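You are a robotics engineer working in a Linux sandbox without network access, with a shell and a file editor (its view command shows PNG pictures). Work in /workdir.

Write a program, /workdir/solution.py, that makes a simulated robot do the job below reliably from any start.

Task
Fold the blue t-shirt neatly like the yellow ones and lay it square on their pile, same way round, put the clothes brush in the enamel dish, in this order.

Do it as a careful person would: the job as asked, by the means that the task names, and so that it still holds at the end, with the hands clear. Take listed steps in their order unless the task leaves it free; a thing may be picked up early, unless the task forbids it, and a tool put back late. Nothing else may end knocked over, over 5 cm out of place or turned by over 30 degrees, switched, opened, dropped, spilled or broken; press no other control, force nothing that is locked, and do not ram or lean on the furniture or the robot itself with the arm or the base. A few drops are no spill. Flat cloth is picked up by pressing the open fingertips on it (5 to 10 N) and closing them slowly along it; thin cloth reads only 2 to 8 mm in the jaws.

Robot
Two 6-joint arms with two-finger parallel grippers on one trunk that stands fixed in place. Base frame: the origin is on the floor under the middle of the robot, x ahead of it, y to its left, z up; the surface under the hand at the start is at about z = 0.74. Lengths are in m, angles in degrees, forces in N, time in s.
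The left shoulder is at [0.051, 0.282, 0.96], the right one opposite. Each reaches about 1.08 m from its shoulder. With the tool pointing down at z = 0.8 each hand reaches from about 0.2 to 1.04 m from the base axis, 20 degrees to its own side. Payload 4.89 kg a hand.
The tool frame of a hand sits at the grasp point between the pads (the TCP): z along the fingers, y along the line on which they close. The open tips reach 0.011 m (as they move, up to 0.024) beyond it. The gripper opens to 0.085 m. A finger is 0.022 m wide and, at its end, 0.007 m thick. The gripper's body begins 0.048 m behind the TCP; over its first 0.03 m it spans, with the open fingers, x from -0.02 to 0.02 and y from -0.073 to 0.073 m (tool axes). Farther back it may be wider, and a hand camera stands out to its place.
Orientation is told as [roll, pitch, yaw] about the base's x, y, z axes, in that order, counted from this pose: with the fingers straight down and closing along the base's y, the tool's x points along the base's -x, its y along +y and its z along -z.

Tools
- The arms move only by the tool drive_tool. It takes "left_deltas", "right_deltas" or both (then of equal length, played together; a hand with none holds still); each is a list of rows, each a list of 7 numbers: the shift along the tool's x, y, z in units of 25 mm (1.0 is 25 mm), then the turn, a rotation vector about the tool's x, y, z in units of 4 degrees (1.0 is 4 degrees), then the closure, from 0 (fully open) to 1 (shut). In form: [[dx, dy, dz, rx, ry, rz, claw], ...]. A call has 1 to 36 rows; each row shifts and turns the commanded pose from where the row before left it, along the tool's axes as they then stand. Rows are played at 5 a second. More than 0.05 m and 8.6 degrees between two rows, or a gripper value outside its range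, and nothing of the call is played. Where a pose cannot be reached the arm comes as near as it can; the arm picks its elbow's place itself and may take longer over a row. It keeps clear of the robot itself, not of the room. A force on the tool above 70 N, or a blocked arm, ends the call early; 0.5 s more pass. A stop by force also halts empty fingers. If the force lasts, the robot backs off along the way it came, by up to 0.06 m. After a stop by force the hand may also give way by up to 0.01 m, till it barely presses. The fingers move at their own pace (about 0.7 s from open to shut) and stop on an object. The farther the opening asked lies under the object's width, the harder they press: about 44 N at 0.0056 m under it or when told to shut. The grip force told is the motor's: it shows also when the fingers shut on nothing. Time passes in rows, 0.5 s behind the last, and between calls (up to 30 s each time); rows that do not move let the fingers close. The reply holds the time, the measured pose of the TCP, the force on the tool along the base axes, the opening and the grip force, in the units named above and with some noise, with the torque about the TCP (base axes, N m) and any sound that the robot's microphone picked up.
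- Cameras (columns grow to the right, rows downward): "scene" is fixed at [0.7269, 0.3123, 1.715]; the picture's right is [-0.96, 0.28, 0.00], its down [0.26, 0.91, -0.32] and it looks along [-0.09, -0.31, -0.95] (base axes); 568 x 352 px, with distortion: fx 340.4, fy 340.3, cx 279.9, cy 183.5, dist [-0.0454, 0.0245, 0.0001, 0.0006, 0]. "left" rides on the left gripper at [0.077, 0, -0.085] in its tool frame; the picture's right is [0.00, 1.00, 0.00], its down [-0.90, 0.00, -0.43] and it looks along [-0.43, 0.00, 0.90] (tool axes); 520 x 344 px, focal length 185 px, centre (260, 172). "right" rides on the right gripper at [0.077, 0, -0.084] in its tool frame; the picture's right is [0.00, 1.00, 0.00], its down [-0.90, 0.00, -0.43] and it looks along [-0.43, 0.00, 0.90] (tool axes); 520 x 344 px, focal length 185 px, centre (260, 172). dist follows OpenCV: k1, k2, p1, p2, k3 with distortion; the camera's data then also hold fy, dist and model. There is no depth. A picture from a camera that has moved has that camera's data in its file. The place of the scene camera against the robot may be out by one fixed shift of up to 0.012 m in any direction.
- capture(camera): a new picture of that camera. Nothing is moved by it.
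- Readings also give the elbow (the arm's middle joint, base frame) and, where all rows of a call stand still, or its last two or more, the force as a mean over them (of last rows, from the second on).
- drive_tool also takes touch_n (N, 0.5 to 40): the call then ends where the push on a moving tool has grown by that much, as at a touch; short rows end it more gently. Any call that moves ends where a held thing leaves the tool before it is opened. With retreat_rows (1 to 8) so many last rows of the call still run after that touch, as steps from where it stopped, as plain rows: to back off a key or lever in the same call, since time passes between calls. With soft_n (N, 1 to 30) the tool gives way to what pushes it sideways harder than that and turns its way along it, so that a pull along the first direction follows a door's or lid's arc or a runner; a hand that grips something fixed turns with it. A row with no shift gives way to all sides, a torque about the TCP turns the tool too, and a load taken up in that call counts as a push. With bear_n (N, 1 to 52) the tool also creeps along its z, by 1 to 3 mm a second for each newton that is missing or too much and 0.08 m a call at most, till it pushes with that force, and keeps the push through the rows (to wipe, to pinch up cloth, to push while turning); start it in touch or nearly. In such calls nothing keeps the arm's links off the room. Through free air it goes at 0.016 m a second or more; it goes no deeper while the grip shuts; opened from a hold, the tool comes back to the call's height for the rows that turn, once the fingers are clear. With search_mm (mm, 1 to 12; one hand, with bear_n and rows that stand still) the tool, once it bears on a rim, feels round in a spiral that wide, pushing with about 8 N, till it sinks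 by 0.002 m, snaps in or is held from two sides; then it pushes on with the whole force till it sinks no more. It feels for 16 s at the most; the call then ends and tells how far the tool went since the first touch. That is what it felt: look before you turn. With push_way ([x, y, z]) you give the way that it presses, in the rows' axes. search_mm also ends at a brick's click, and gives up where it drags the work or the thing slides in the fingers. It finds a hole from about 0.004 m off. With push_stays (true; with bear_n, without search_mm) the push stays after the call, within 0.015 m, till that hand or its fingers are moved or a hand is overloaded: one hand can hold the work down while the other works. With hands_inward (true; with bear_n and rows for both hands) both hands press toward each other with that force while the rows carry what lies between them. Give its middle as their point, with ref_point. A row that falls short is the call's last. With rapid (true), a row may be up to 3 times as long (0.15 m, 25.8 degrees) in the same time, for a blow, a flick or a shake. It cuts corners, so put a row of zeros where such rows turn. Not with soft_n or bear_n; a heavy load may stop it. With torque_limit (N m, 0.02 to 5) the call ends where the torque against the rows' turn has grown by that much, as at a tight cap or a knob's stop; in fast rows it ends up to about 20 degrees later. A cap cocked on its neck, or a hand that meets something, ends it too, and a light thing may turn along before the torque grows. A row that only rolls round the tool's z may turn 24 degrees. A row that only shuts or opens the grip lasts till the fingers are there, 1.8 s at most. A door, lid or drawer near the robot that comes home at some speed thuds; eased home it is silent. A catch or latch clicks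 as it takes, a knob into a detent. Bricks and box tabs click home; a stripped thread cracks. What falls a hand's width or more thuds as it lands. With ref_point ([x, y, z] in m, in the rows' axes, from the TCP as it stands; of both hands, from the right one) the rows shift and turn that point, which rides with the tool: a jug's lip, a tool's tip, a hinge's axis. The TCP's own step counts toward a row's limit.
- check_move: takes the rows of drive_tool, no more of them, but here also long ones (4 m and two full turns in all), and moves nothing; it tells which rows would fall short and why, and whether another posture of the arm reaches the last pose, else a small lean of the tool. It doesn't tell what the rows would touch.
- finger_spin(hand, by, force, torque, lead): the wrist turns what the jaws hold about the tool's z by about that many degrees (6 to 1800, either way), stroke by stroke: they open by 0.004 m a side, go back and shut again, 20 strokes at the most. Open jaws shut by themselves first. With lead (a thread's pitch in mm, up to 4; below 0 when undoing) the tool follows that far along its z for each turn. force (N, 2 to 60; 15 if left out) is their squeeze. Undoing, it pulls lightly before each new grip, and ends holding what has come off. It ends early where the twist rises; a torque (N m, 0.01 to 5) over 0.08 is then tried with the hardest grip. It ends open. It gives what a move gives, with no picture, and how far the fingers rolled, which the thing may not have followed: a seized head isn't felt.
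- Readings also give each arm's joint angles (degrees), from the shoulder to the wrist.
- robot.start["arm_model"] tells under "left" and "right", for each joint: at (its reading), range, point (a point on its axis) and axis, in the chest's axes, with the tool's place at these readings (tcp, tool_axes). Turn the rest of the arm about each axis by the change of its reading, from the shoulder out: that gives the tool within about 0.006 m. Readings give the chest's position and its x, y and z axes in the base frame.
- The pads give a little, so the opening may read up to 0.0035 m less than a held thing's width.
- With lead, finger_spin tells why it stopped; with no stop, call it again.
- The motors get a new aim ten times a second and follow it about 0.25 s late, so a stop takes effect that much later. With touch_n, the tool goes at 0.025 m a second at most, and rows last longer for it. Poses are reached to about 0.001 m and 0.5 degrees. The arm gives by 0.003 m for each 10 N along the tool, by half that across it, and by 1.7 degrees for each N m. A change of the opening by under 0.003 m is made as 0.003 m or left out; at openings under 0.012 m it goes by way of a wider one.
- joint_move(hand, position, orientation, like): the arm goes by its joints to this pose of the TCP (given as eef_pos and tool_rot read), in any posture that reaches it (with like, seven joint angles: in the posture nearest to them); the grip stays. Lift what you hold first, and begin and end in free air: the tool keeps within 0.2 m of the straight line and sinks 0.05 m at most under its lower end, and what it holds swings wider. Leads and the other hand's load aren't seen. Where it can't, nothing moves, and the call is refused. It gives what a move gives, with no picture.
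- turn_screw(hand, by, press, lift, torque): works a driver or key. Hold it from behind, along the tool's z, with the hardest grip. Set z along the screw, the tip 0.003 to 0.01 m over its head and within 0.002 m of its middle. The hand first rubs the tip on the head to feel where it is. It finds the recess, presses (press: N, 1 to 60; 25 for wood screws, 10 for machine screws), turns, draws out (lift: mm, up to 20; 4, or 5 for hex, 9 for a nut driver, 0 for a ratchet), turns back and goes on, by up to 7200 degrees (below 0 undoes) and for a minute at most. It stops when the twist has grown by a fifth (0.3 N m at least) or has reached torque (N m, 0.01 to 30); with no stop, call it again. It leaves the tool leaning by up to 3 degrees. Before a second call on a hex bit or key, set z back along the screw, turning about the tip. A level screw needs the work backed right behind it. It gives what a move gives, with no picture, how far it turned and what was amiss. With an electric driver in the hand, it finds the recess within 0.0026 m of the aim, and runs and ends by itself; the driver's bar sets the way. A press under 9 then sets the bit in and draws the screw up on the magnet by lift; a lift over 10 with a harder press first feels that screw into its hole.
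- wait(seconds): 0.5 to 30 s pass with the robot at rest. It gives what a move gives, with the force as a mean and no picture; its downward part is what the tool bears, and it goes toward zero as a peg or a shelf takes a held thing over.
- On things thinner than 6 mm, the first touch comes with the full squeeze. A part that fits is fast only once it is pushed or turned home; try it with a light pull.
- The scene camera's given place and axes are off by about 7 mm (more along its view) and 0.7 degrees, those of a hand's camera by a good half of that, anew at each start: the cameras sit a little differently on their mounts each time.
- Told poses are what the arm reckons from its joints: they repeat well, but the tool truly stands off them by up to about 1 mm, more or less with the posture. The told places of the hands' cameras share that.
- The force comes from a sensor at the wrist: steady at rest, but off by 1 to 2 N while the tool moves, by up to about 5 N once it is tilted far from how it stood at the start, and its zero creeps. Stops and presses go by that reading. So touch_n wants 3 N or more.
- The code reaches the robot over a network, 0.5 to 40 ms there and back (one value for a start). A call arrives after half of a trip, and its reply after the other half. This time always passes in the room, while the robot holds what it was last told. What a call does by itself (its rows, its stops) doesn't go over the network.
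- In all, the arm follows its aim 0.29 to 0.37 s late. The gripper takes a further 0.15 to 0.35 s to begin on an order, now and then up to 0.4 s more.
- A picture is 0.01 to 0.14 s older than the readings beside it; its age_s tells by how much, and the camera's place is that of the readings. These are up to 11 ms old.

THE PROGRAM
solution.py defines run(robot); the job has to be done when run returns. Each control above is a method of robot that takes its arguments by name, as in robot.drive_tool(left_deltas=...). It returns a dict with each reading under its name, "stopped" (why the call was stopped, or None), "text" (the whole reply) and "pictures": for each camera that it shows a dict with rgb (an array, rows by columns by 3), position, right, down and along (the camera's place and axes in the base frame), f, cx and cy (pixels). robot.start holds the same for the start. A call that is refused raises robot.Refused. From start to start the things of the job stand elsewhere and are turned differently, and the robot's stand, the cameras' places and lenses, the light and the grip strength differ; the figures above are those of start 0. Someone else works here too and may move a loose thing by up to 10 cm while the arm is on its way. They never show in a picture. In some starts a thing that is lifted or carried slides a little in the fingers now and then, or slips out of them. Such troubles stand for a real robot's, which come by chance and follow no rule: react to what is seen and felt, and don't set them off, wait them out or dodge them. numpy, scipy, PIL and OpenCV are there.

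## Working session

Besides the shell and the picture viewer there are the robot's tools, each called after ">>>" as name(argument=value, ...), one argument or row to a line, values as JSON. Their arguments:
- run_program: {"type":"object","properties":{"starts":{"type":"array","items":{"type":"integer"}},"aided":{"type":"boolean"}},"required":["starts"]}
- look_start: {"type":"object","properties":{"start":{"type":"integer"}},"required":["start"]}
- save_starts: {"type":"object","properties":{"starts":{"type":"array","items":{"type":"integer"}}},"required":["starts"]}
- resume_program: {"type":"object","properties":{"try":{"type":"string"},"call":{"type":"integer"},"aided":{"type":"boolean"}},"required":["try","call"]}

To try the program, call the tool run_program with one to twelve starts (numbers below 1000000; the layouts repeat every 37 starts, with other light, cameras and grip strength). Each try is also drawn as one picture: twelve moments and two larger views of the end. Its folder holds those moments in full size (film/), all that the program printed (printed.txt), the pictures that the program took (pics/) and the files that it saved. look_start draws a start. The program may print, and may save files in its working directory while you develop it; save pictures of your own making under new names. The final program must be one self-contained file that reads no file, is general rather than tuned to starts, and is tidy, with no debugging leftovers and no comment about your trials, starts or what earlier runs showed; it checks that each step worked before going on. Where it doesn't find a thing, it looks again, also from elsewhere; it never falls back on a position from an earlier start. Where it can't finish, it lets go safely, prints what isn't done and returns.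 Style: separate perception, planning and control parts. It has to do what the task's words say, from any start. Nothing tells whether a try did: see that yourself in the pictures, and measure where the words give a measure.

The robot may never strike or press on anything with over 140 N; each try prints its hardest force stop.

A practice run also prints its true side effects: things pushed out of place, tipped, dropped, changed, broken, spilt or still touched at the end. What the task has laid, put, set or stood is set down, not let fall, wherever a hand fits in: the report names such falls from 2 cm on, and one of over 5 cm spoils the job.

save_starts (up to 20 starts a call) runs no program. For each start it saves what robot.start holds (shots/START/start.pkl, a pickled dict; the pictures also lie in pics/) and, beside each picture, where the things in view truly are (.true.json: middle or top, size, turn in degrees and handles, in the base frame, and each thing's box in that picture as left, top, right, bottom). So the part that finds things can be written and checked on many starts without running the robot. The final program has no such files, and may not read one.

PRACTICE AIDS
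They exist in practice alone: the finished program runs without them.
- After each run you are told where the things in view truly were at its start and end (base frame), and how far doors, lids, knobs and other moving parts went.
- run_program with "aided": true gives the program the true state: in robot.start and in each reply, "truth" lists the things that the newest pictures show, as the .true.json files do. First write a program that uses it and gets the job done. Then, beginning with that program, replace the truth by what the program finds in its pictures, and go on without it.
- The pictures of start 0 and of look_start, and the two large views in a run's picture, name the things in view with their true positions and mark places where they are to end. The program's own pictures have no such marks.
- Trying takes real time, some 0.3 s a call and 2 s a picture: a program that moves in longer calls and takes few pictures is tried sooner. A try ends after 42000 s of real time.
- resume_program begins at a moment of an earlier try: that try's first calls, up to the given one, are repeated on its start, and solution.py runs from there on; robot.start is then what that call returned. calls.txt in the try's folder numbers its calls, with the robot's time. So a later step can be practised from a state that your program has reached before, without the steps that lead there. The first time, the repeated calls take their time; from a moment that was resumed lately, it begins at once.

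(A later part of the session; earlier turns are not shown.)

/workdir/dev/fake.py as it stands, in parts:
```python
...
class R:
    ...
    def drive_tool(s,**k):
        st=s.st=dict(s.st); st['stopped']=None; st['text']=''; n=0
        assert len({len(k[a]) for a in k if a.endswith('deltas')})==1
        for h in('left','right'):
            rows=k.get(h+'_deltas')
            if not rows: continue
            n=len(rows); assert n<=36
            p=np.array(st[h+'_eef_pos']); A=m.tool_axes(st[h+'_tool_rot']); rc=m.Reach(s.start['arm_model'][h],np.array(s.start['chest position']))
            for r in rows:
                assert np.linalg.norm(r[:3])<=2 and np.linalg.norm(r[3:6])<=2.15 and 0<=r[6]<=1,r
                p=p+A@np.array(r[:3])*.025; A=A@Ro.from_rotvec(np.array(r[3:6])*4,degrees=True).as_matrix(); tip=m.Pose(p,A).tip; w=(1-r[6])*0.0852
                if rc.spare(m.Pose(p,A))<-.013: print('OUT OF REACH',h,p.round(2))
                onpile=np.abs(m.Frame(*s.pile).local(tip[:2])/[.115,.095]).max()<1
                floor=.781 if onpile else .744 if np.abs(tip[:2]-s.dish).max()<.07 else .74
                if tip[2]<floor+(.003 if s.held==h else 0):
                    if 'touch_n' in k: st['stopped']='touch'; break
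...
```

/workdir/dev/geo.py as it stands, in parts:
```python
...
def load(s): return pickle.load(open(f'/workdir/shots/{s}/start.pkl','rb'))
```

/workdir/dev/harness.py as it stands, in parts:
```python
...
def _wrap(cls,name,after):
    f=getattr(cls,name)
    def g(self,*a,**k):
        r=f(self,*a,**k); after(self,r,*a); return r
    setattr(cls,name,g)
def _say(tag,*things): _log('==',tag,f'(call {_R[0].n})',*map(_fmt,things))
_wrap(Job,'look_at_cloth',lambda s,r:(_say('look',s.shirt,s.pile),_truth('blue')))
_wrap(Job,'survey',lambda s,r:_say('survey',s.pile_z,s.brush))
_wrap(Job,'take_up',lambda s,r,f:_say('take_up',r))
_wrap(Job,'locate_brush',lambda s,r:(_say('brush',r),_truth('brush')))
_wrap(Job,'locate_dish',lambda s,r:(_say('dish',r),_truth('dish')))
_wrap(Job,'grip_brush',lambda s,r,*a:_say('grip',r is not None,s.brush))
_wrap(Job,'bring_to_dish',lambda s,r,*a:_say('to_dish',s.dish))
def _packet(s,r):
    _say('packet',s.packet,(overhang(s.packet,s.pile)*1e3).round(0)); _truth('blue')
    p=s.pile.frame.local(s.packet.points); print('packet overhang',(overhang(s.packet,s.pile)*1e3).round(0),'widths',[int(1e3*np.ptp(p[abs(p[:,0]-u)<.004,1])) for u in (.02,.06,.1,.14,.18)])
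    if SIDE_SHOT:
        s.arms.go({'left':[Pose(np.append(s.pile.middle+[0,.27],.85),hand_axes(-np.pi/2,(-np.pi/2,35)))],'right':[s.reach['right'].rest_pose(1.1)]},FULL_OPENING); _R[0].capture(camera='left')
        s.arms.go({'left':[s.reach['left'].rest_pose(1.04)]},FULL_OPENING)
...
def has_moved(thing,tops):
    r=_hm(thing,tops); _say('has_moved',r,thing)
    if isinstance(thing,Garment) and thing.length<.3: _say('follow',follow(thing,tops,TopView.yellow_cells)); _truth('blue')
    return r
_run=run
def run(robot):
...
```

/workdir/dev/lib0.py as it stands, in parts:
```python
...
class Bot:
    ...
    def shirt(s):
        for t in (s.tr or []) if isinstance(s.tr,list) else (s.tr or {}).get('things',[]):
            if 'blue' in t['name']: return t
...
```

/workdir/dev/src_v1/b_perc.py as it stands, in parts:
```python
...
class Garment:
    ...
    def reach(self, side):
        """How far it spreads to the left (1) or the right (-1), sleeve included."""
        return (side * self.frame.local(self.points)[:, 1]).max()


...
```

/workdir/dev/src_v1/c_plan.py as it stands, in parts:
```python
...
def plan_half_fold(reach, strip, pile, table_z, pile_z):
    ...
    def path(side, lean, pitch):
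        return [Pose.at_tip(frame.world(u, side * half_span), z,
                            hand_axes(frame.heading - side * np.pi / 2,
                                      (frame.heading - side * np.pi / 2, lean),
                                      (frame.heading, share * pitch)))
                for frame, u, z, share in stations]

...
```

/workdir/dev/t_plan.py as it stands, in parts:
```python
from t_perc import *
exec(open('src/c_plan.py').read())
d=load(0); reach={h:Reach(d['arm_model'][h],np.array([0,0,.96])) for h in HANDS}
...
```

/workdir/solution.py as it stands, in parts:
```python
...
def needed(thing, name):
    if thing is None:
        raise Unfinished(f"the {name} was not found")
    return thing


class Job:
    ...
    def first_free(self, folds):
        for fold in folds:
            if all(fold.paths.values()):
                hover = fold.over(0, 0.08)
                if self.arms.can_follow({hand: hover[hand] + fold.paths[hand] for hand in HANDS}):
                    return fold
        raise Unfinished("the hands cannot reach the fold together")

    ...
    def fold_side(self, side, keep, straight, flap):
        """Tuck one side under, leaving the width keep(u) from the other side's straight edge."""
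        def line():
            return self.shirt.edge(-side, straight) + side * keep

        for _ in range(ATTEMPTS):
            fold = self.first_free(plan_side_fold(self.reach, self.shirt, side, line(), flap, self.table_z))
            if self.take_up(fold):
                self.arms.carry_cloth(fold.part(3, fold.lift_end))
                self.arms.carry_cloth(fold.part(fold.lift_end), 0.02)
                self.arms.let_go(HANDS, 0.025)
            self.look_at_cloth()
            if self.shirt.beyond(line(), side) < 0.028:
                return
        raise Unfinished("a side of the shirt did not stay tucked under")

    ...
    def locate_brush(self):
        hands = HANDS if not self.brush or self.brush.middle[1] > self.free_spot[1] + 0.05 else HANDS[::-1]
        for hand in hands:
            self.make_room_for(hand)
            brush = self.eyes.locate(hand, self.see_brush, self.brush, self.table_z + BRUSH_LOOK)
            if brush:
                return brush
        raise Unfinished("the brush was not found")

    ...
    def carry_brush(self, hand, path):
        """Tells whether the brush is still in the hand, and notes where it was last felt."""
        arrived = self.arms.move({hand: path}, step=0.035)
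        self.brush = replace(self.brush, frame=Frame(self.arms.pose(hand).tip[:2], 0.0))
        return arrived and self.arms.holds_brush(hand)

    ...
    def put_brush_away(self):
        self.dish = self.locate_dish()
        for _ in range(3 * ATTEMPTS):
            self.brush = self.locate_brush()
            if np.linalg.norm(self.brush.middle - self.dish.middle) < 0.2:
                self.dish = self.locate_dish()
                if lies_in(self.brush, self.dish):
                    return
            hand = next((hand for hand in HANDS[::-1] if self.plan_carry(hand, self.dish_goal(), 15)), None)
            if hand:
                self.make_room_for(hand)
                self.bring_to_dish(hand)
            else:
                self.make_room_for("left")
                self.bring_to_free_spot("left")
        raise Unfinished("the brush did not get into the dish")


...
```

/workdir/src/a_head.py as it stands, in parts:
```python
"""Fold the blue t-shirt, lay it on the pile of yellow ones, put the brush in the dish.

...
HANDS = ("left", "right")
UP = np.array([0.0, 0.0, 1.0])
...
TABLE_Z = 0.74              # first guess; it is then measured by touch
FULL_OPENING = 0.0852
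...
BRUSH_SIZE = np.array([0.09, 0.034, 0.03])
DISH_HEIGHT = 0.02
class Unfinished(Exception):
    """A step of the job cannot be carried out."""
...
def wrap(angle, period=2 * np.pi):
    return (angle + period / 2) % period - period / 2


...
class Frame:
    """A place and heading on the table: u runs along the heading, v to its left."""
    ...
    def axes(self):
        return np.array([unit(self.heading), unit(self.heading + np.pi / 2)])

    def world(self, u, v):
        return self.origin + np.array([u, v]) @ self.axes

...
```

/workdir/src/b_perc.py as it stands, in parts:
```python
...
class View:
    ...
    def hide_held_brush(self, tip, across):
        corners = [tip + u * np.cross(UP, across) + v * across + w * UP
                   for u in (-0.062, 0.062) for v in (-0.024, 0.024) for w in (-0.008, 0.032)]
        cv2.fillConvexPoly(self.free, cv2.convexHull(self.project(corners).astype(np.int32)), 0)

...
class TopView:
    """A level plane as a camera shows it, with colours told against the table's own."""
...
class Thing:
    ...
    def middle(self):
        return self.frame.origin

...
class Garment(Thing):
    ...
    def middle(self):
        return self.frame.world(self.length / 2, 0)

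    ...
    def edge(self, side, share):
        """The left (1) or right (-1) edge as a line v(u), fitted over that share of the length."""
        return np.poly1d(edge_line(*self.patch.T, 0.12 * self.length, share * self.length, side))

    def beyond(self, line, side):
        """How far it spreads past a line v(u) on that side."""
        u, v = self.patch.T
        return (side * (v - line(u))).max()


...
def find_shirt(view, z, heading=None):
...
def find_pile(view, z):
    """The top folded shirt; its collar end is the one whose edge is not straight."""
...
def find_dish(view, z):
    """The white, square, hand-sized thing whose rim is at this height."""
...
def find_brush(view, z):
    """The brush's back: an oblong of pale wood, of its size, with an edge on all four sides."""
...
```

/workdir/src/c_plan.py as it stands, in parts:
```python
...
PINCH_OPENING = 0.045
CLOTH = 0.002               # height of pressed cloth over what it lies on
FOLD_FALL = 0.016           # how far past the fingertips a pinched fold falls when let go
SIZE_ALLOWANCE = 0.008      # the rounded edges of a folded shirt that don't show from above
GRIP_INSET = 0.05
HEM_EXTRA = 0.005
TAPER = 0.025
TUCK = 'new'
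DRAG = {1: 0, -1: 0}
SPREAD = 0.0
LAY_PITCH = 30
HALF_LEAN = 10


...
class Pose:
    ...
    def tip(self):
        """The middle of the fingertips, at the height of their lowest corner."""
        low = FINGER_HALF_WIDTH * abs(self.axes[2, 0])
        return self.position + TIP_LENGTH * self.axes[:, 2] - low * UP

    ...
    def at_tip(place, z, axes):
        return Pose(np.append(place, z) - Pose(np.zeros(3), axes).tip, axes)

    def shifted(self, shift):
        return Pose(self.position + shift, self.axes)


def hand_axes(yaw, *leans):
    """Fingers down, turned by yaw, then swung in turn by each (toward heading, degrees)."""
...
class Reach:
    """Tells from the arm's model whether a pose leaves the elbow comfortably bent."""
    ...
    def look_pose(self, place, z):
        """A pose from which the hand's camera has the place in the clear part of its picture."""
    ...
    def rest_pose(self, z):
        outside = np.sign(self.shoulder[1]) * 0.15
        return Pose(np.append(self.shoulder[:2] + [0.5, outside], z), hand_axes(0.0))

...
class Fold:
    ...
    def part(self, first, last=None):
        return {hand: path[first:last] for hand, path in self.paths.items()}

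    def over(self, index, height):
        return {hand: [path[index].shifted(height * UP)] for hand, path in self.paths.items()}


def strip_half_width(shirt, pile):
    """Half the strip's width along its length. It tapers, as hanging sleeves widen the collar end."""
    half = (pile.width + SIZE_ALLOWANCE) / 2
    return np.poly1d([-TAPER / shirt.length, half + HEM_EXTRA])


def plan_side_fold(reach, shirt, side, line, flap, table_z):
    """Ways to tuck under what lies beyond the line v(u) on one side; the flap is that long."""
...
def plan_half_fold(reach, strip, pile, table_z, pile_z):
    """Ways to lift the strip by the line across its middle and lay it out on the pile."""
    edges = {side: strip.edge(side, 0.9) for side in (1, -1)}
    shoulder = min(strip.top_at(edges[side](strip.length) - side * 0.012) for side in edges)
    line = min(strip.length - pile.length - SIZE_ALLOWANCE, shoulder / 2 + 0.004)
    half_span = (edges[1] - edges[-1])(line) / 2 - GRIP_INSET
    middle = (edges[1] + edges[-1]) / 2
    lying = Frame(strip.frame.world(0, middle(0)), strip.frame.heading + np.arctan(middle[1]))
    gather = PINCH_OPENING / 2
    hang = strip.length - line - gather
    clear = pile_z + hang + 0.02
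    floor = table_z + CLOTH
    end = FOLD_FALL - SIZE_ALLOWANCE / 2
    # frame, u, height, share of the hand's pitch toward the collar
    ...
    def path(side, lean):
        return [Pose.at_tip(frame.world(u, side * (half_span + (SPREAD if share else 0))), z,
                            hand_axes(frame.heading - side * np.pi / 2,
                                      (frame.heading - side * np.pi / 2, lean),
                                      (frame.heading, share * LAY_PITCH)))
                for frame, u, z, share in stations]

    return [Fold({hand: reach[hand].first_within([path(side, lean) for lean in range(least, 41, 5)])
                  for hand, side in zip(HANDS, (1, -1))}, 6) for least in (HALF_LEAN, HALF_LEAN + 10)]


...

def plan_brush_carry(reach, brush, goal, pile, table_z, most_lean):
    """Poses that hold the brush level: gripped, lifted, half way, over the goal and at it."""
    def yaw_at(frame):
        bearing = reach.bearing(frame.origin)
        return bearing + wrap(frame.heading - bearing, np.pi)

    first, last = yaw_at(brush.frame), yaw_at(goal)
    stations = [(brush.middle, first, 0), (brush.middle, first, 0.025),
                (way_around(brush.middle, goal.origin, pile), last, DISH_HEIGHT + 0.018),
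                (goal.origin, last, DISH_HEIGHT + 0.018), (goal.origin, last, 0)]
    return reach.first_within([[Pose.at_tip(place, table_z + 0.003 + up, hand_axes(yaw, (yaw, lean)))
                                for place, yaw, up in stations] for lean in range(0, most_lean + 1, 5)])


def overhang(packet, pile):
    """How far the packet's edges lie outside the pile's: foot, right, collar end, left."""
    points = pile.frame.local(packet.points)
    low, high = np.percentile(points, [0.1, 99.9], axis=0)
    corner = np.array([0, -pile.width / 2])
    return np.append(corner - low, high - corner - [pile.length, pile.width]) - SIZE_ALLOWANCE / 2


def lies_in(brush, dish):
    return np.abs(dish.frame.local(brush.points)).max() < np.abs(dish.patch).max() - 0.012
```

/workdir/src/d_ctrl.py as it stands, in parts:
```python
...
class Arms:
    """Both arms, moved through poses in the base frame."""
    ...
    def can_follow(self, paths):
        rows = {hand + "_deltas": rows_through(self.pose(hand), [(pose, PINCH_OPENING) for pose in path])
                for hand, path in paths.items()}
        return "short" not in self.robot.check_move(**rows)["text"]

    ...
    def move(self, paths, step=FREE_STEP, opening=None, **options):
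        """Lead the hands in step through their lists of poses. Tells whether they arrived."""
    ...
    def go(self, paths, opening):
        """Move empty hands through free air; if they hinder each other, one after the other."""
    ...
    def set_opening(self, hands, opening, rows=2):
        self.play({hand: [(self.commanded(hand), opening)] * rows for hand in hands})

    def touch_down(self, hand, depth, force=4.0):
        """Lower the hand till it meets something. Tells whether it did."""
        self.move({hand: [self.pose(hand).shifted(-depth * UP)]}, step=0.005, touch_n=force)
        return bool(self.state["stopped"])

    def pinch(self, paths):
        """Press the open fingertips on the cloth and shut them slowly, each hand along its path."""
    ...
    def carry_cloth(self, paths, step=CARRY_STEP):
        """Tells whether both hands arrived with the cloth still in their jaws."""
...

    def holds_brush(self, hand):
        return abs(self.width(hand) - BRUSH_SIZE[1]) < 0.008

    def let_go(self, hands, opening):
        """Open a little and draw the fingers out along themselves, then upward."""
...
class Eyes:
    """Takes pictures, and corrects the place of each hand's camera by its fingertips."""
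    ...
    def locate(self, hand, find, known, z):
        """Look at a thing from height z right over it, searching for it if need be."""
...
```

View /workdir/runs/009_start25/film.png

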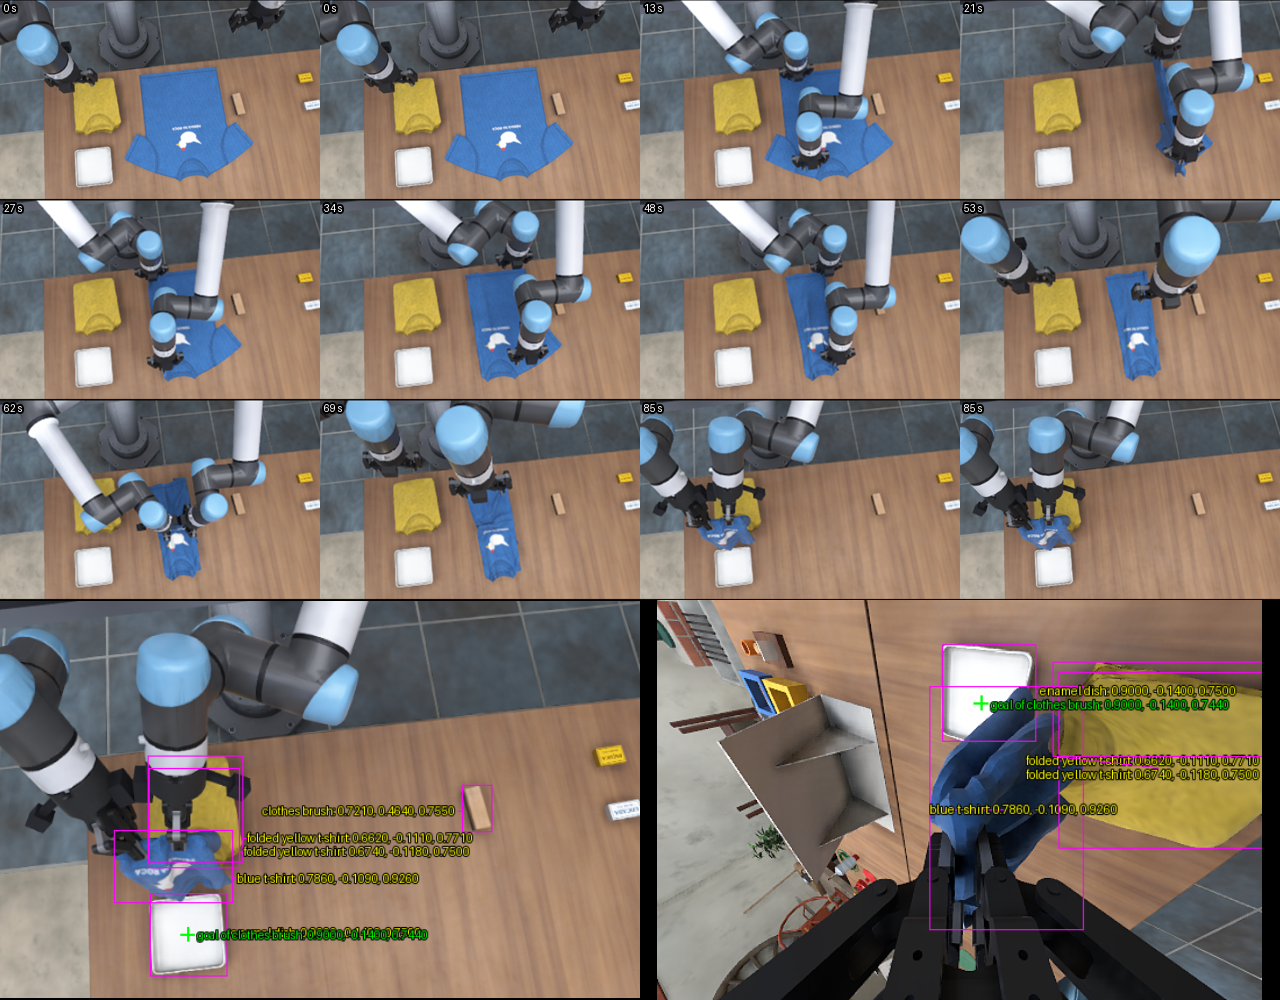

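```bash
cd /workdir && cat > dev/clear.py <<'E'
import glob,re,json,numpy as np,sys
for d in sorted(glob.glob('runs/00[89]_*')):
    L=open(d+'/log.txt').read().split('\n')
    rows=[l for l in L if l.startswith('#') and " l[" in l and " r[" in l]
    best=[]
    for l in rows:
        v=[np.array(eval(x)) for x in re.findall(r'[lrF](\[[-\d., ]+\])',l)]
        if np.linalg.norm(v[0]-v[2])<.1: best.append((round(float(np.linalg.norm(v[0]-v[2])),4),round(float(v[1][1]),1),round(float(v[3][1]),1)))
    lean=[]
    for h in('left','right'):
        fs=[json.load(open(f)) for f in sorted(glob.glob(f'{d}/pics/*_{h}.json'))]
        for p in fs:
            if abs(p['right'][0])>.9 and abs(p['right'][2])<.1 and p['position'][2]<.95:
                z=-0.43*np.array(p['down'])+0.903*np.array(p['along']); lean.append(round(float(np.degrees(np.arccos(-z[2]))))); break
    if best: print(d[5:],lean,best[:7])
E
python3 dev/clear.py; ls runs/009_start25/film
```

```text
008_start11 [10, 10] [(0.0881, 0.7, 0.2), (0.0888, 0.4, 0.9), (0.0847, -0.3, 0.8), (0.0908, -1.1, 2.2), (0.0881, 1.0, 1.1), (0.0888, 0.8, 1.3), (0.0888, 1.6, 0.5)]
008_start25 [10, 20] [(0.0665, 0.3, 0.1), (0.0659, 0.0, 0.4), (0.0617, 0.5, 0.2), (0.0676, -0.5, 0.8), (0.0693, -2.1, 1.9), (0.0645, -1.4, 1.0), (0.0644, -1.4, 1.2)]
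008_start31 [10, 10] [(0.0752, 0.0, 0.2), (0.079, 0.2, 0.3), (0.0755, -0.6, -0.8), (0.0782, -1.1, 0.8), (0.0784, -0.8, 0.2), (0.0765, -0.7, -0.4), (0.0766, -0.1, -0.7)]
008_start7 [10, 9] [(0.0978, -0.3, -0.2), (0.0941, 0.0, 0.1)]
009_start0 [10, 10] [(0.0841, 0.0, -0.7), (0.0853, -0.6, -0.9), (0.082, -0.3, -0.7), (0.0873, -1.3, 0.1), (0.0859, -3.3, 0.3), (0.0838, -2.7, -0.3), (0.0837, -2.6, -0.4)]
009_start1 [10, 10] [(0.0759, -0.4, 0.4), (0.0751, -0.1, 0.7), (0.0731, 2.3, -1.0), (0.0757, -0.6, 0.6), (0.0745, 0.7, -0.3), (0.0747, 0.3, 0.9), (0.0755, -0.5, 1.3)]
009_start10 [10, 10] [(0.0793, -0.4, -0.2), (0.0801, 0.4, 0.2), (0.0761, 0.4, -0.9), (0.0822, 0.7, 0.3), (0.0734, 4.0, -2.4), (0.0714, 10.3, -9.8), (0.0717, 10.5, -10.3)]
009_start11 [10, 10] [(0.0811, 0.0, 0.5), (0.0787, 0.5, 0.4), (0.0752, 1.3, -1.0), (0.0787, 0.1, 0.8), (0.0777, 1.2, 0.6), (0.0778, 1.2, 0.2), (0.0786, 1.2, 0.6)]
009_start15 [10, 10] [(0.0743, 3.0, -3.1), (0.0746, 3.5, -4.1), (0.0733, 6.9, -7.9), (0.0746, 7.3, -8.1), (0.0696, 18.0, -19.8), (0.0764, 10.8, -11.8), (0.0773, 11.3, -12.8)]
009_start19 [10, 10] [(0.082, -1.6, 0.5), (0.0817, -1.2, 0.5), (0.0777, -0.4, 0.4), (0.0841, -1.7, 0.3), (0.0806, -2.1, 0.4), (0.0842, -2.3, 0.8), (0.0842, -2.5, 0.8)]
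009_start2 [10, 15] [(0.08, -0.4, -0.4), (0.0807, 0.2, -0.3), (0.0774, -1.4, -0.1), (0.0815, -0.6, 0.2), (0.0827, -1.4, -0.6), (0.0803, -1.2, -0.8), (0.0804, -1.5, -0.9)]
009_start25 [12, 11] [(0.0695, 12.4, -12.0), (0.0711, 18.6, -18.0), (0.0704, 20.0, -20.0), (0.0685, 32.8, -33.0), (0.0705, 31.8, -32.4), (0.0719, 32.8, -32.9), (0.0648, 52.2, -52.6)]
009_start31 [10, 10] [(0.0994, -0.2, 0.1), (0.0988, 0.3, 0.4), (0.0991, -0.2, 0.0), (0.0993, -0.3, -0.4), (0.0993, -0.4, -0.4)]
009_start7 [10, 9] [(0.0832, 0.0, 0.0), (0.0829, -0.5, 0.4), (0.0801, -0.5, -0.3), (0.084, -1.0, 0.8), (0.0836, 0.1, 2.2), (0.0825, 0.7, 1.5), (0.0824, 0.6, 1.5)]
009_start9 [15, 10] [(0.0829, 0.5, -0.3), (0.0833, 0.9, 0.1), (0.0795, 0.9, 0.3), (0.0857, -0.1, -0.2), (0.0822, 1.0, 0.5), (0.0839, 1.3, 0.0), (0.0839, 1.2, -0.5)]
00_0s.png
01_0s.png
02_13s.png
03_21s.png
04_27s.png
05_34s.png
06_48s.png
07_53s.png
08_62s.png
09_69s.png
10_85s.png
11_85s.png
```

```bash
cd /workdir && cp -r src dev/src_v2 && python3 - <<'E'
p='src/c_plan.py'; s=open(p).read()
s=s.replace('''GRIP_INSET = 0.05
HEM_EXTRA = 0.005
TAPER = 0.025
TUCK = 'new'
DRAG = {1: 0, -1: 0}
SPREAD = 0.0
LAY_PITCH = 30
HALF_LEAN = 10
''','''TAPER = {1: 0.017, -1: 0.011}       # by side; hanging sleeves widen the collar end again
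DRAG = {1: 0.015, -1: 0.03}         # a fold is drawn this far outward to pull it smooth
GRIP_INSET = 0.057          # from the strip's edge: deep enough to hold the flap's free edge
LEAST_HALF_SPAN = 0.03      # keeps the grippers apart when they lean away from each other
HALF_LEAN = 15
LAY_PITCH = 30
TUCK = 'new'
HEM_EXTRA = 0.001
LIFT_STEP = 0.025
''')
s=s.replace('''def strip_half_width(shirt, pile):
    """Half the strip's width along its length. It tapers, as hanging sleeves widen the collar end."""
    half = (pile.width + SIZE_ALLOWANCE) / 2
    return np.poly1d([-TAPER / shirt.length, half + HEM_EXTRA])
''','''def half_widths(shirt, pile):
    """For each side, how far from the shirt's middle it is to be folded, along the length."""
    half = (pile.width + SIZE_ALLOWANCE) / 2
    return {side: np.poly1d([-taper / shirt.length, half + HEM_EXTRA]) for side, taper in TAPER.items()}
''')
s=s.replace("line = min(strip.length - pile.length - SIZE_ALLOWANCE, shoulder / 2 + 0.004)","line = min(strip.length - pile.length - 1.5 * SIZE_ALLOWANCE, shoulder / 2 + 0.004)")
s=s.replace("half_span = (edges[1] - edges[-1])(line) / 2 - GRIP_INSET","half_span = max((edges[1] - edges[-1])(line) / 2 - GRIP_INSET, LEAST_HALF_SPAN)")
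s=s.replace("side * (half_span + (SPREAD if share else 0))","side * half_span")
s=s.replace("for least in (HALF_LEAN, HALF_LEAN + 10)]","for least in (HALF_LEAN, HALF_LEAN + 5)]")
open(p,'w').write(s)

p='src/d_ctrl.py'; s=open(p).read()
s=s.replace('''    def touch_down(self, hand, depth, force=4.0):
        """Lower the hand till it meets something. Tells whether it did."""
        self.move({hand: [self.pose(hand).shifted(-depth * UP)]}, step=0.005, touch_n=force)
        return bool(self.state["stopped"])
''','''    def rise(self, hands, height):
        self.move({hand: [self.pose(hand).shifted(height * UP)] for hand in hands})

    def touch_down(self, hands, lowest, force=4.0):
        """Lower the fingertips toward a height till they meet something. Tells whether they did."""
        depth = min(self.pose(hand).tip[2] for hand in hands) - lowest
        self.move({hand: [self.pose(hand).shifted(-depth * UP)] for hand in hands}, 0.005, touch_n=force)
        return bool(self.state["stopped"])

    def feel_height(self, hand, place, guess):
        """The height of what lies at a place, by touch."""
        self.go({hand: [Pose.at_tip(place, guess + 0.03, hand_axes(0.0))]}, 0.02)
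        if not self.touch_down([hand], guess - 0.04, 3.0):
            raise Unfinished("nothing was felt where a surface was seen")
        height = self.pose(hand).tip[2]
        self.rise([hand], 0.1)
        return height
''')
open(p,'w').write(s)
E
cat > src/e_task.py <<'E'
# ---------------------------------------------------------------------------------- task

ATTEMPTS = 3
SHIRT_LOOK = 0.39           # heights of the hand over what it looks at
PILE_LOOK = 0.26
BRUSH_LOOK = 0.22
REST_HEIGHT = 0.3
EDGE_TOLERANCE = 0.025


def needed(thing, name):
    if thing is None:
        raise Unfinished(f"the {name} was not found")
    return thing


class Job:
    """The steps of the job, and what is known of the things at present."""

    def __init__(self, robot):
        chest = np.array(robot.start["chest position"])
        self.reach = {hand: Reach(robot.start["arm_model"][hand], chest) for hand in HANDS}
        self.arms = Arms(robot)
        self.eyes = Eyes(robot, self.arms, self.reach)
        self.table_z = TABLE_Z
        self.pile_z = TABLE_Z + 0.04
        self.shirt = self.pile = self.dish = self.brush = None
        self.shirt_heading = self.free_spot = None

    # -- looking

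    def see_shirt(self, view):
        return find_shirt(view, self.table_z + 0.004, self.shirt_heading)

    def see_pile(self, view):
        return find_pile(view, self.pile_z - 0.011)

    def see_packet(self, view):
        return find_shirt(view, self.pile_z + 0.015, self.pile.frame.heading)

    def see_dish(self, view):
        return find_dish(view, self.table_z + DISH_HEIGHT)

    def see_brush(self, view):
        return find_brush(view, self.table_z + BRUSH_SIZE[2] - 0.002)

    def hand_tops(self, z):
        return [TopView(self.eyes.view(hand), z) for hand in HANDS]

    def look_at_cloth(self):
        heights = {"left": self.table_z + SHIRT_LOOK, "right": self.pile_z + PILE_LOOK}
        if self.shirt and self.pile:
            self.arms.go({hand: [self.reach[hand].look_pose(thing.middle, heights[hand])]
                          for hand, thing in zip(HANDS, (self.shirt, self.pile))}, FULL_OPENING)
        self.pile = needed(self.eyes.locate("right", self.see_pile, self.pile, heights["right"]), "pile")
        self.shirt = needed(self.eyes.locate("left", self.see_shirt, self.shirt, heights["left"]), "shirt")
        self.shirt_heading = self.shirt.frame.heading

    def survey(self):
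        scene = self.eyes.view("scene")
        self.shirt, self.pile, self.brush = self.see_shirt(scene), self.see_pile(scene), self.see_brush(scene)
        self.look_at_cloth()
        self.pile_z = self.arms.feel_height("right", self.pile.middle, self.pile_z)
        self.table_z = self.arms.feel_height("left", self.shirt.middle, self.table_z) - CLOTH
        self.look_at_cloth()
        self.free_spot = self.shirt.frame.world(0.13, -0.04)

    def rest(self, hands):
        self.arms.go({hand: [self.reach[hand].rest_pose(self.table_z + REST_HEIGHT)] for hand in hands},
                     FULL_OPENING)

    # -- the shirt

    def first_free(self, folds):
        for fold in folds:
            if all(fold.paths.values()):
                hover = fold.over(0, 0.08)
                if self.arms.can_follow({hand: hover[hand] + fold.paths[hand] for hand in HANDS}):
                    return fold
        raise Unfinished("the hands cannot reach the fold together")

    def take_up(self, plan):
        """Pinch the shirt with both hands and raise it a little. Gives the fold that is begun."""
        for attempt in range(2 * ATTEMPTS):
            fold = self.first_free(plan())
            self.arms.go(fold.over(0, 0.08), PINCH_OPENING)
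            if attempt >= ATTEMPTS or not has_moved(self.shirt, self.hand_tops(self.table_z + 0.004)):
                self.arms.move(fold.over(0, 0.004), step=0.04)
                self.arms.pinch(fold.part(0, 2))
                if self.arms.carry_cloth(fold.part(2, 3)):
                    return fold
                self.arms.move(fold.over(1, 0.008))
                self.arms.let_go(HANDS, 0.025)
            self.look_at_cloth()
        raise Unfinished("the shirt could not be picked up")

    def fold_side(self, side, keep, straight, flap):
        """Tuck one side under, leaving the width keep(u) from the other side's straight edge."""
        def line():
            return self.shirt.edge(-side, straight) + side * keep

        for _ in range(ATTEMPTS):
            fold = self.take_up(lambda: plan_side_fold(self.reach, self.shirt, side, line(), flap, self.table_z))
            self.arms.carry_cloth(fold.part(3, fold.lift_end))
            self.arms.carry_cloth(fold.part(fold.lift_end), 0.02)
            self.arms.let_go(HANDS, 0.025)
            self.look_at_cloth()
            if self.shirt.beyond(line(), side) < EDGE_TOLERANCE:
                return
        raise Unfinished("a side of the shirt did not stay tucked under")

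    def fold_sides(self):
        half = half_widths(self.shirt, self.pile)
        flap = {side: self.shirt.beyond(side * half[side], side) for side in half}
        self.fold_side(-1, half[-1] + self.shirt.width / 2, 0.5, flap[-1])
        self.fold_side(1, half[-1] + half[1], 0.9, flap[1])

    def plan_half_fold(self):
        return plan_half_fold(self.reach, self.shirt, self.pile, self.table_z, self.pile_z)

    def lay_on_pile(self):
        fold = self.take_up(self.plan_half_fold)
        if not self.arms.carry_cloth(fold.part(3, fold.lift_end), LIFT_STEP):
            raise Unfinished("the shirt did not arrive over the pile in both hands")
        tops = self.hand_tops(self.pile_z - 0.011)
        if has_moved(self.pile, tops):
            self.pile = follow(self.pile, tops, TopView.yellow_cells)
            fold = self.plan_half_fold()[0]
            needed(all(fold.paths.values()) or None, "way to the pile")
            self.arms.carry_cloth(fold.part(fold.lift_end - 1, fold.lift_end))
        self.arms.carry_cloth(fold.part(fold.lift_end), 0.02)
        self.arms.let_go(HANDS, 0.025)
        self.check_packet()

    def check_packet(self):
        self.rest(["left"])
        self.shirt = needed(self.eyes.locate("right", self.see_packet, self.pile, self.pile_z + PILE_LOOK),
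                            "folded shirt")
        error = np.abs(overhang(self.shirt, self.pile)).max()
        if error > 2 * EDGE_TOLERANCE:
            raise Unfinished("the shirt does not lie folded on the pile")
        if error > EDGE_TOLERANCE:
            print(f"Not done well: an edge of the shirt is {100 * error:.1f} cm off the pile's.")

    # -- the brush

    def make_room_for(self, hand):
        self.rest([other for other in HANDS if other != hand])

    def locate_brush(self):
        on_left = not self.brush or self.brush.middle[1] > self.free_spot[1] + 0.05
        for hand in HANDS if on_left else HANDS[::-1]:
            self.make_room_for(hand)
            brush = self.eyes.locate(hand, self.see_brush, self.brush, self.table_z + BRUSH_LOOK)
            if brush:
                return brush
        raise Unfinished("the brush was not found")

    def locate_dish(self):
        self.make_room_for("right")
        return needed(self.eyes.locate("right", self.see_dish, self.dish, self.table_z + PILE_LOOK), "dish")

    def plan_carry(self, hand, goal):
        return plan_brush_carry(self.reach[hand], self.brush, goal, self.pile, self.table_z)

    def dish_goal(self):
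        return Frame(self.dish.middle, wrap(self.dish.frame.heading, np.pi / 2))

    def grip_brush(self, hand, goal):
        """Come down over the brush, look again and grip it. Gives the way on to the goal."""
        path = self.plan_carry(hand, goal)
        if not path:
            raise Unfinished("the brush is out of reach")
        self.arms.go({hand: [path[0].shifted(0.12 * UP), path[0].shifted(0.06 * UP)]}, FULL_OPENING)
        before, self.brush = self.brush, self.see_brush(self.eyes.view(hand)) or self.brush
        if self.brush is before or np.linalg.norm(self.brush.middle - before.middle) > 0.015:
            self.arms.rise([hand], 0.06)
            return None
        path = self.plan_carry(hand, goal) or path
        self.arms.move({hand: [path[0].shifted(0.04 * UP)]}, opening=0.065)
        if self.arms.touch_down([hand], path[0].tip[2], 6.0):
            self.arms.rise([hand], 0.003)
        if self.arms.pose(hand).tip[2] < self.table_z + BRUSH_SIZE[2] - 0.003:
            self.arms.set_opening([hand], 0.0, 3)
            if self.arms.holds_brush(hand):
                higher = self.arms.pose(hand).tip[2] - path[0].tip[2]
                return [pose.shifted(higher * UP) for pose in path[1:-1]]
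        self.arms.let_go([hand], 0.065)
        return None

    def carry_brush(self, hand, path):
        """Tells whether the brush is still in the hand, and notes where it was last felt."""
        arrived = self.arms.move({hand: path}, step=0.035)
        self.brush = replace(self.brush, frame=Frame(self.arms.pose(hand).tip[:2], 0.0))
        return arrived and self.arms.holds_brush(hand)

    def carry_to_dish(self, hand, path):
        """Carry the brush over the dish, and after it if it is not where it was seen."""
        for _ in range(ATTEMPTS):
            if not self.carry_brush(hand, path):
                return
            view, pose = self.eyes.view(hand), self.arms.pose(hand)
            view.hide_held_brush(pose.tip, pose.axes[:, 1])
            dish = follow(self.dish, [TopView(view, self.table_z + DISH_HEIGHT)], TopView.white_cells)
            if np.linalg.norm(dish.middle - self.dish.middle) < 0.018:
                return
            self.dish = dish
            path = [Pose.at_tip(dish.middle, path[-1].tip[2], path[-1].axes)]

    def move_brush(self):
        """Take the brush to the dish or, where no hand reaches both, to where the other hand can."""
        direct = [hand for hand in HANDS if self.plan_carry(hand, self.dish_goal())]
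        hand = direct[-1] if direct else "left"
        self.make_room_for(hand)
        path = self.grip_brush(hand, self.dish_goal() if direct else Frame(self.free_spot, 0.0))
        if path:
            (self.carry_to_dish if direct else self.carry_brush)(hand, path)
            if self.arms.holds_brush(hand):
                self.arms.touch_down([hand], self.table_z - 0.005)
            self.arms.let_go([hand], 0.055)

    def put_brush_in_dish(self):
        self.dish = self.locate_dish()
        for _ in range(4 * ATTEMPTS):
            self.brush = self.locate_brush()
            if np.linalg.norm(self.brush.middle - self.dish.middle) < 0.2:
                self.dish = self.locate_dish()
                if lies_in(self.brush, self.dish):
                    return
            self.move_brush()
        raise Unfinished("the brush did not get into the dish")

    # -- the end

    def withdraw(self):
        """Set down what a hand still holds, and take both hands clear."""
        shut = [hand for hand in HANDS if self.arms.opening[hand] == 0]
        if shut:
            self.arms.touch_down(shut, self.table_z + 0.002)
            self.arms.let_go(shut, 0.05)
        lowest = min(self.arms.pose(hand).tip[2] for hand in HANDS)
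        if lowest < self.pile_z + 0.08:
            self.arms.rise(HANDS, self.pile_z + 0.08 - lowest)
        self.rest(HANDS)


def run(robot):
    job = Job(robot)
    steps = [("find the things", job.survey), ("fold the shirt's sides", job.fold_sides),
             ("lay the shirt folded on the pile", job.lay_on_pile),
             ("put the brush in the dish", job.put_brush_in_dish)]
    try:
        while steps:
            steps[0][1]()
            steps.pop(0)
    except (Unfinished, robot.Refused) as trouble:
        print(f"Stopped, as {trouble}. Not done: {'; '.join(name for name, _ in steps)}.")
    try:
        job.withdraw()
    except (Unfinished, robot.Refused) as trouble:
        print(f"The hands are not at rest, as {trouble}.")
E
python3 - <<'E'
p='/workdir/src/c_plan.py'; s=open(p).read()
s=s.replace('''def plan_brush_carry(reach, brush, goal, pile, table_z, most_lean):
    """Poses that hold the brush level: gripped, lifted, half way, over the goal and at it."""
''','''def plan_brush_carry(reach, brush, goal, pile, table_z):
    """Poses that hold the brush level: gripped, lifted, half way, over the goal and at it."""
    # A leaning hand lowers its camera, which has to pass over the pile.
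    most_lean = 15 if np.linalg.norm(goal.origin - pile.middle) < 0.28 else 35

''')
open(p,'w').write(s)
p='/workdir/dev/harness.py'; s=open(p).read()
s=s.replace("_say('survey',s.pile_z,s.brush)","_say('survey',s.pile_z,s.table_z,s.brush)")
s=s.replace("_wrap(Job,'take_up',lambda s,r,f:_say('take_up',r))\n","")
s=s.replace("_wrap(Job,'bring_to_dish',lambda s,r,*a:_say('to_dish',s.dish))","_wrap(Job,'carry_to_dish',lambda s,r,*a:_say('to_dish',s.dish))")
s=s.replace("s.packet","s.shirt")
s=s.replace("""_run=run""","""_fo=follow
def follow(thing,*a):
    r=_fo(thing,*a)
    if not isinstance(thing,Garment): _say('follow dish',((r.middle-thing.middle)*1e3).round(0))
    return r
_run=run""")
open(p,'w').write(s)
E
./build.sh dev && for e in "8" "2 movebrush" "19 slip" "0 movedish" "7 movepile" "9 moveshirt miss"; do python3 dev/fake.py $e | tail -3; grep "follow dish\|Error\|Unfin" /tmp/fk/log.txt | cut -c1-130; done
```

```text
1150 solution.py
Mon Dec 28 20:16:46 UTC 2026
{}
Stopped, as a side of the shirt did not stay tucked under. Not done: fold the shirt's sides; lay the shirt folded on the pile; put the brush in the dish.
8 t 66.0 brush-dish [-0.225  0.616] shirt-pile [0.104 0.444] unused set()
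{}
Stopped, as a side of the shirt did not stay tucked under. Not done: fold the shirt's sides; lay the shirt folded on the pile; put the brush in the dish.
2 t 66.2 brush-dish [-0.233  0.728] shirt-pile [0.106 0.429] unused {'movebrush'}
{}
Stopped, as a side of the shirt did not stay tucked under. Not done: fold the shirt's sides; lay the shirt folded on the pile; put the brush in the dish.
19 t 67.4 brush-dish [-0.176  0.624] shirt-pile [0.105 0.43 ] unused {'slip'}
{}
Stopped, as a side of the shirt did not stay tucked under. Not done: fold the shirt's sides; lay the shirt folded on the pile; put the brush in the dish.
0 t 66.6 brush-dish [-0.22  0.62] shirt-pile [0.11  0.456] unused {'movedish'}
{}
Stopped, as a side of the shirt did not stay tucked under. Not done: fold the shirt's sides; lay the shirt folded on the pile; put the brush in the dish.
7 t 65.6 brush-dish [-0.14   0.674] shirt-pile [0.094 0.435] unused {'movepile'}
EVENT miss 20.3
Stopped, as a side of the shirt did not stay tucked under. Not done: fold the shirt's sides; lay the shirt folded on the pile; put the brush in the dish.
9 t 79.1 brush-dish [-0.125  0.684] shirt-pile [0.121 0.471] unused set()
```

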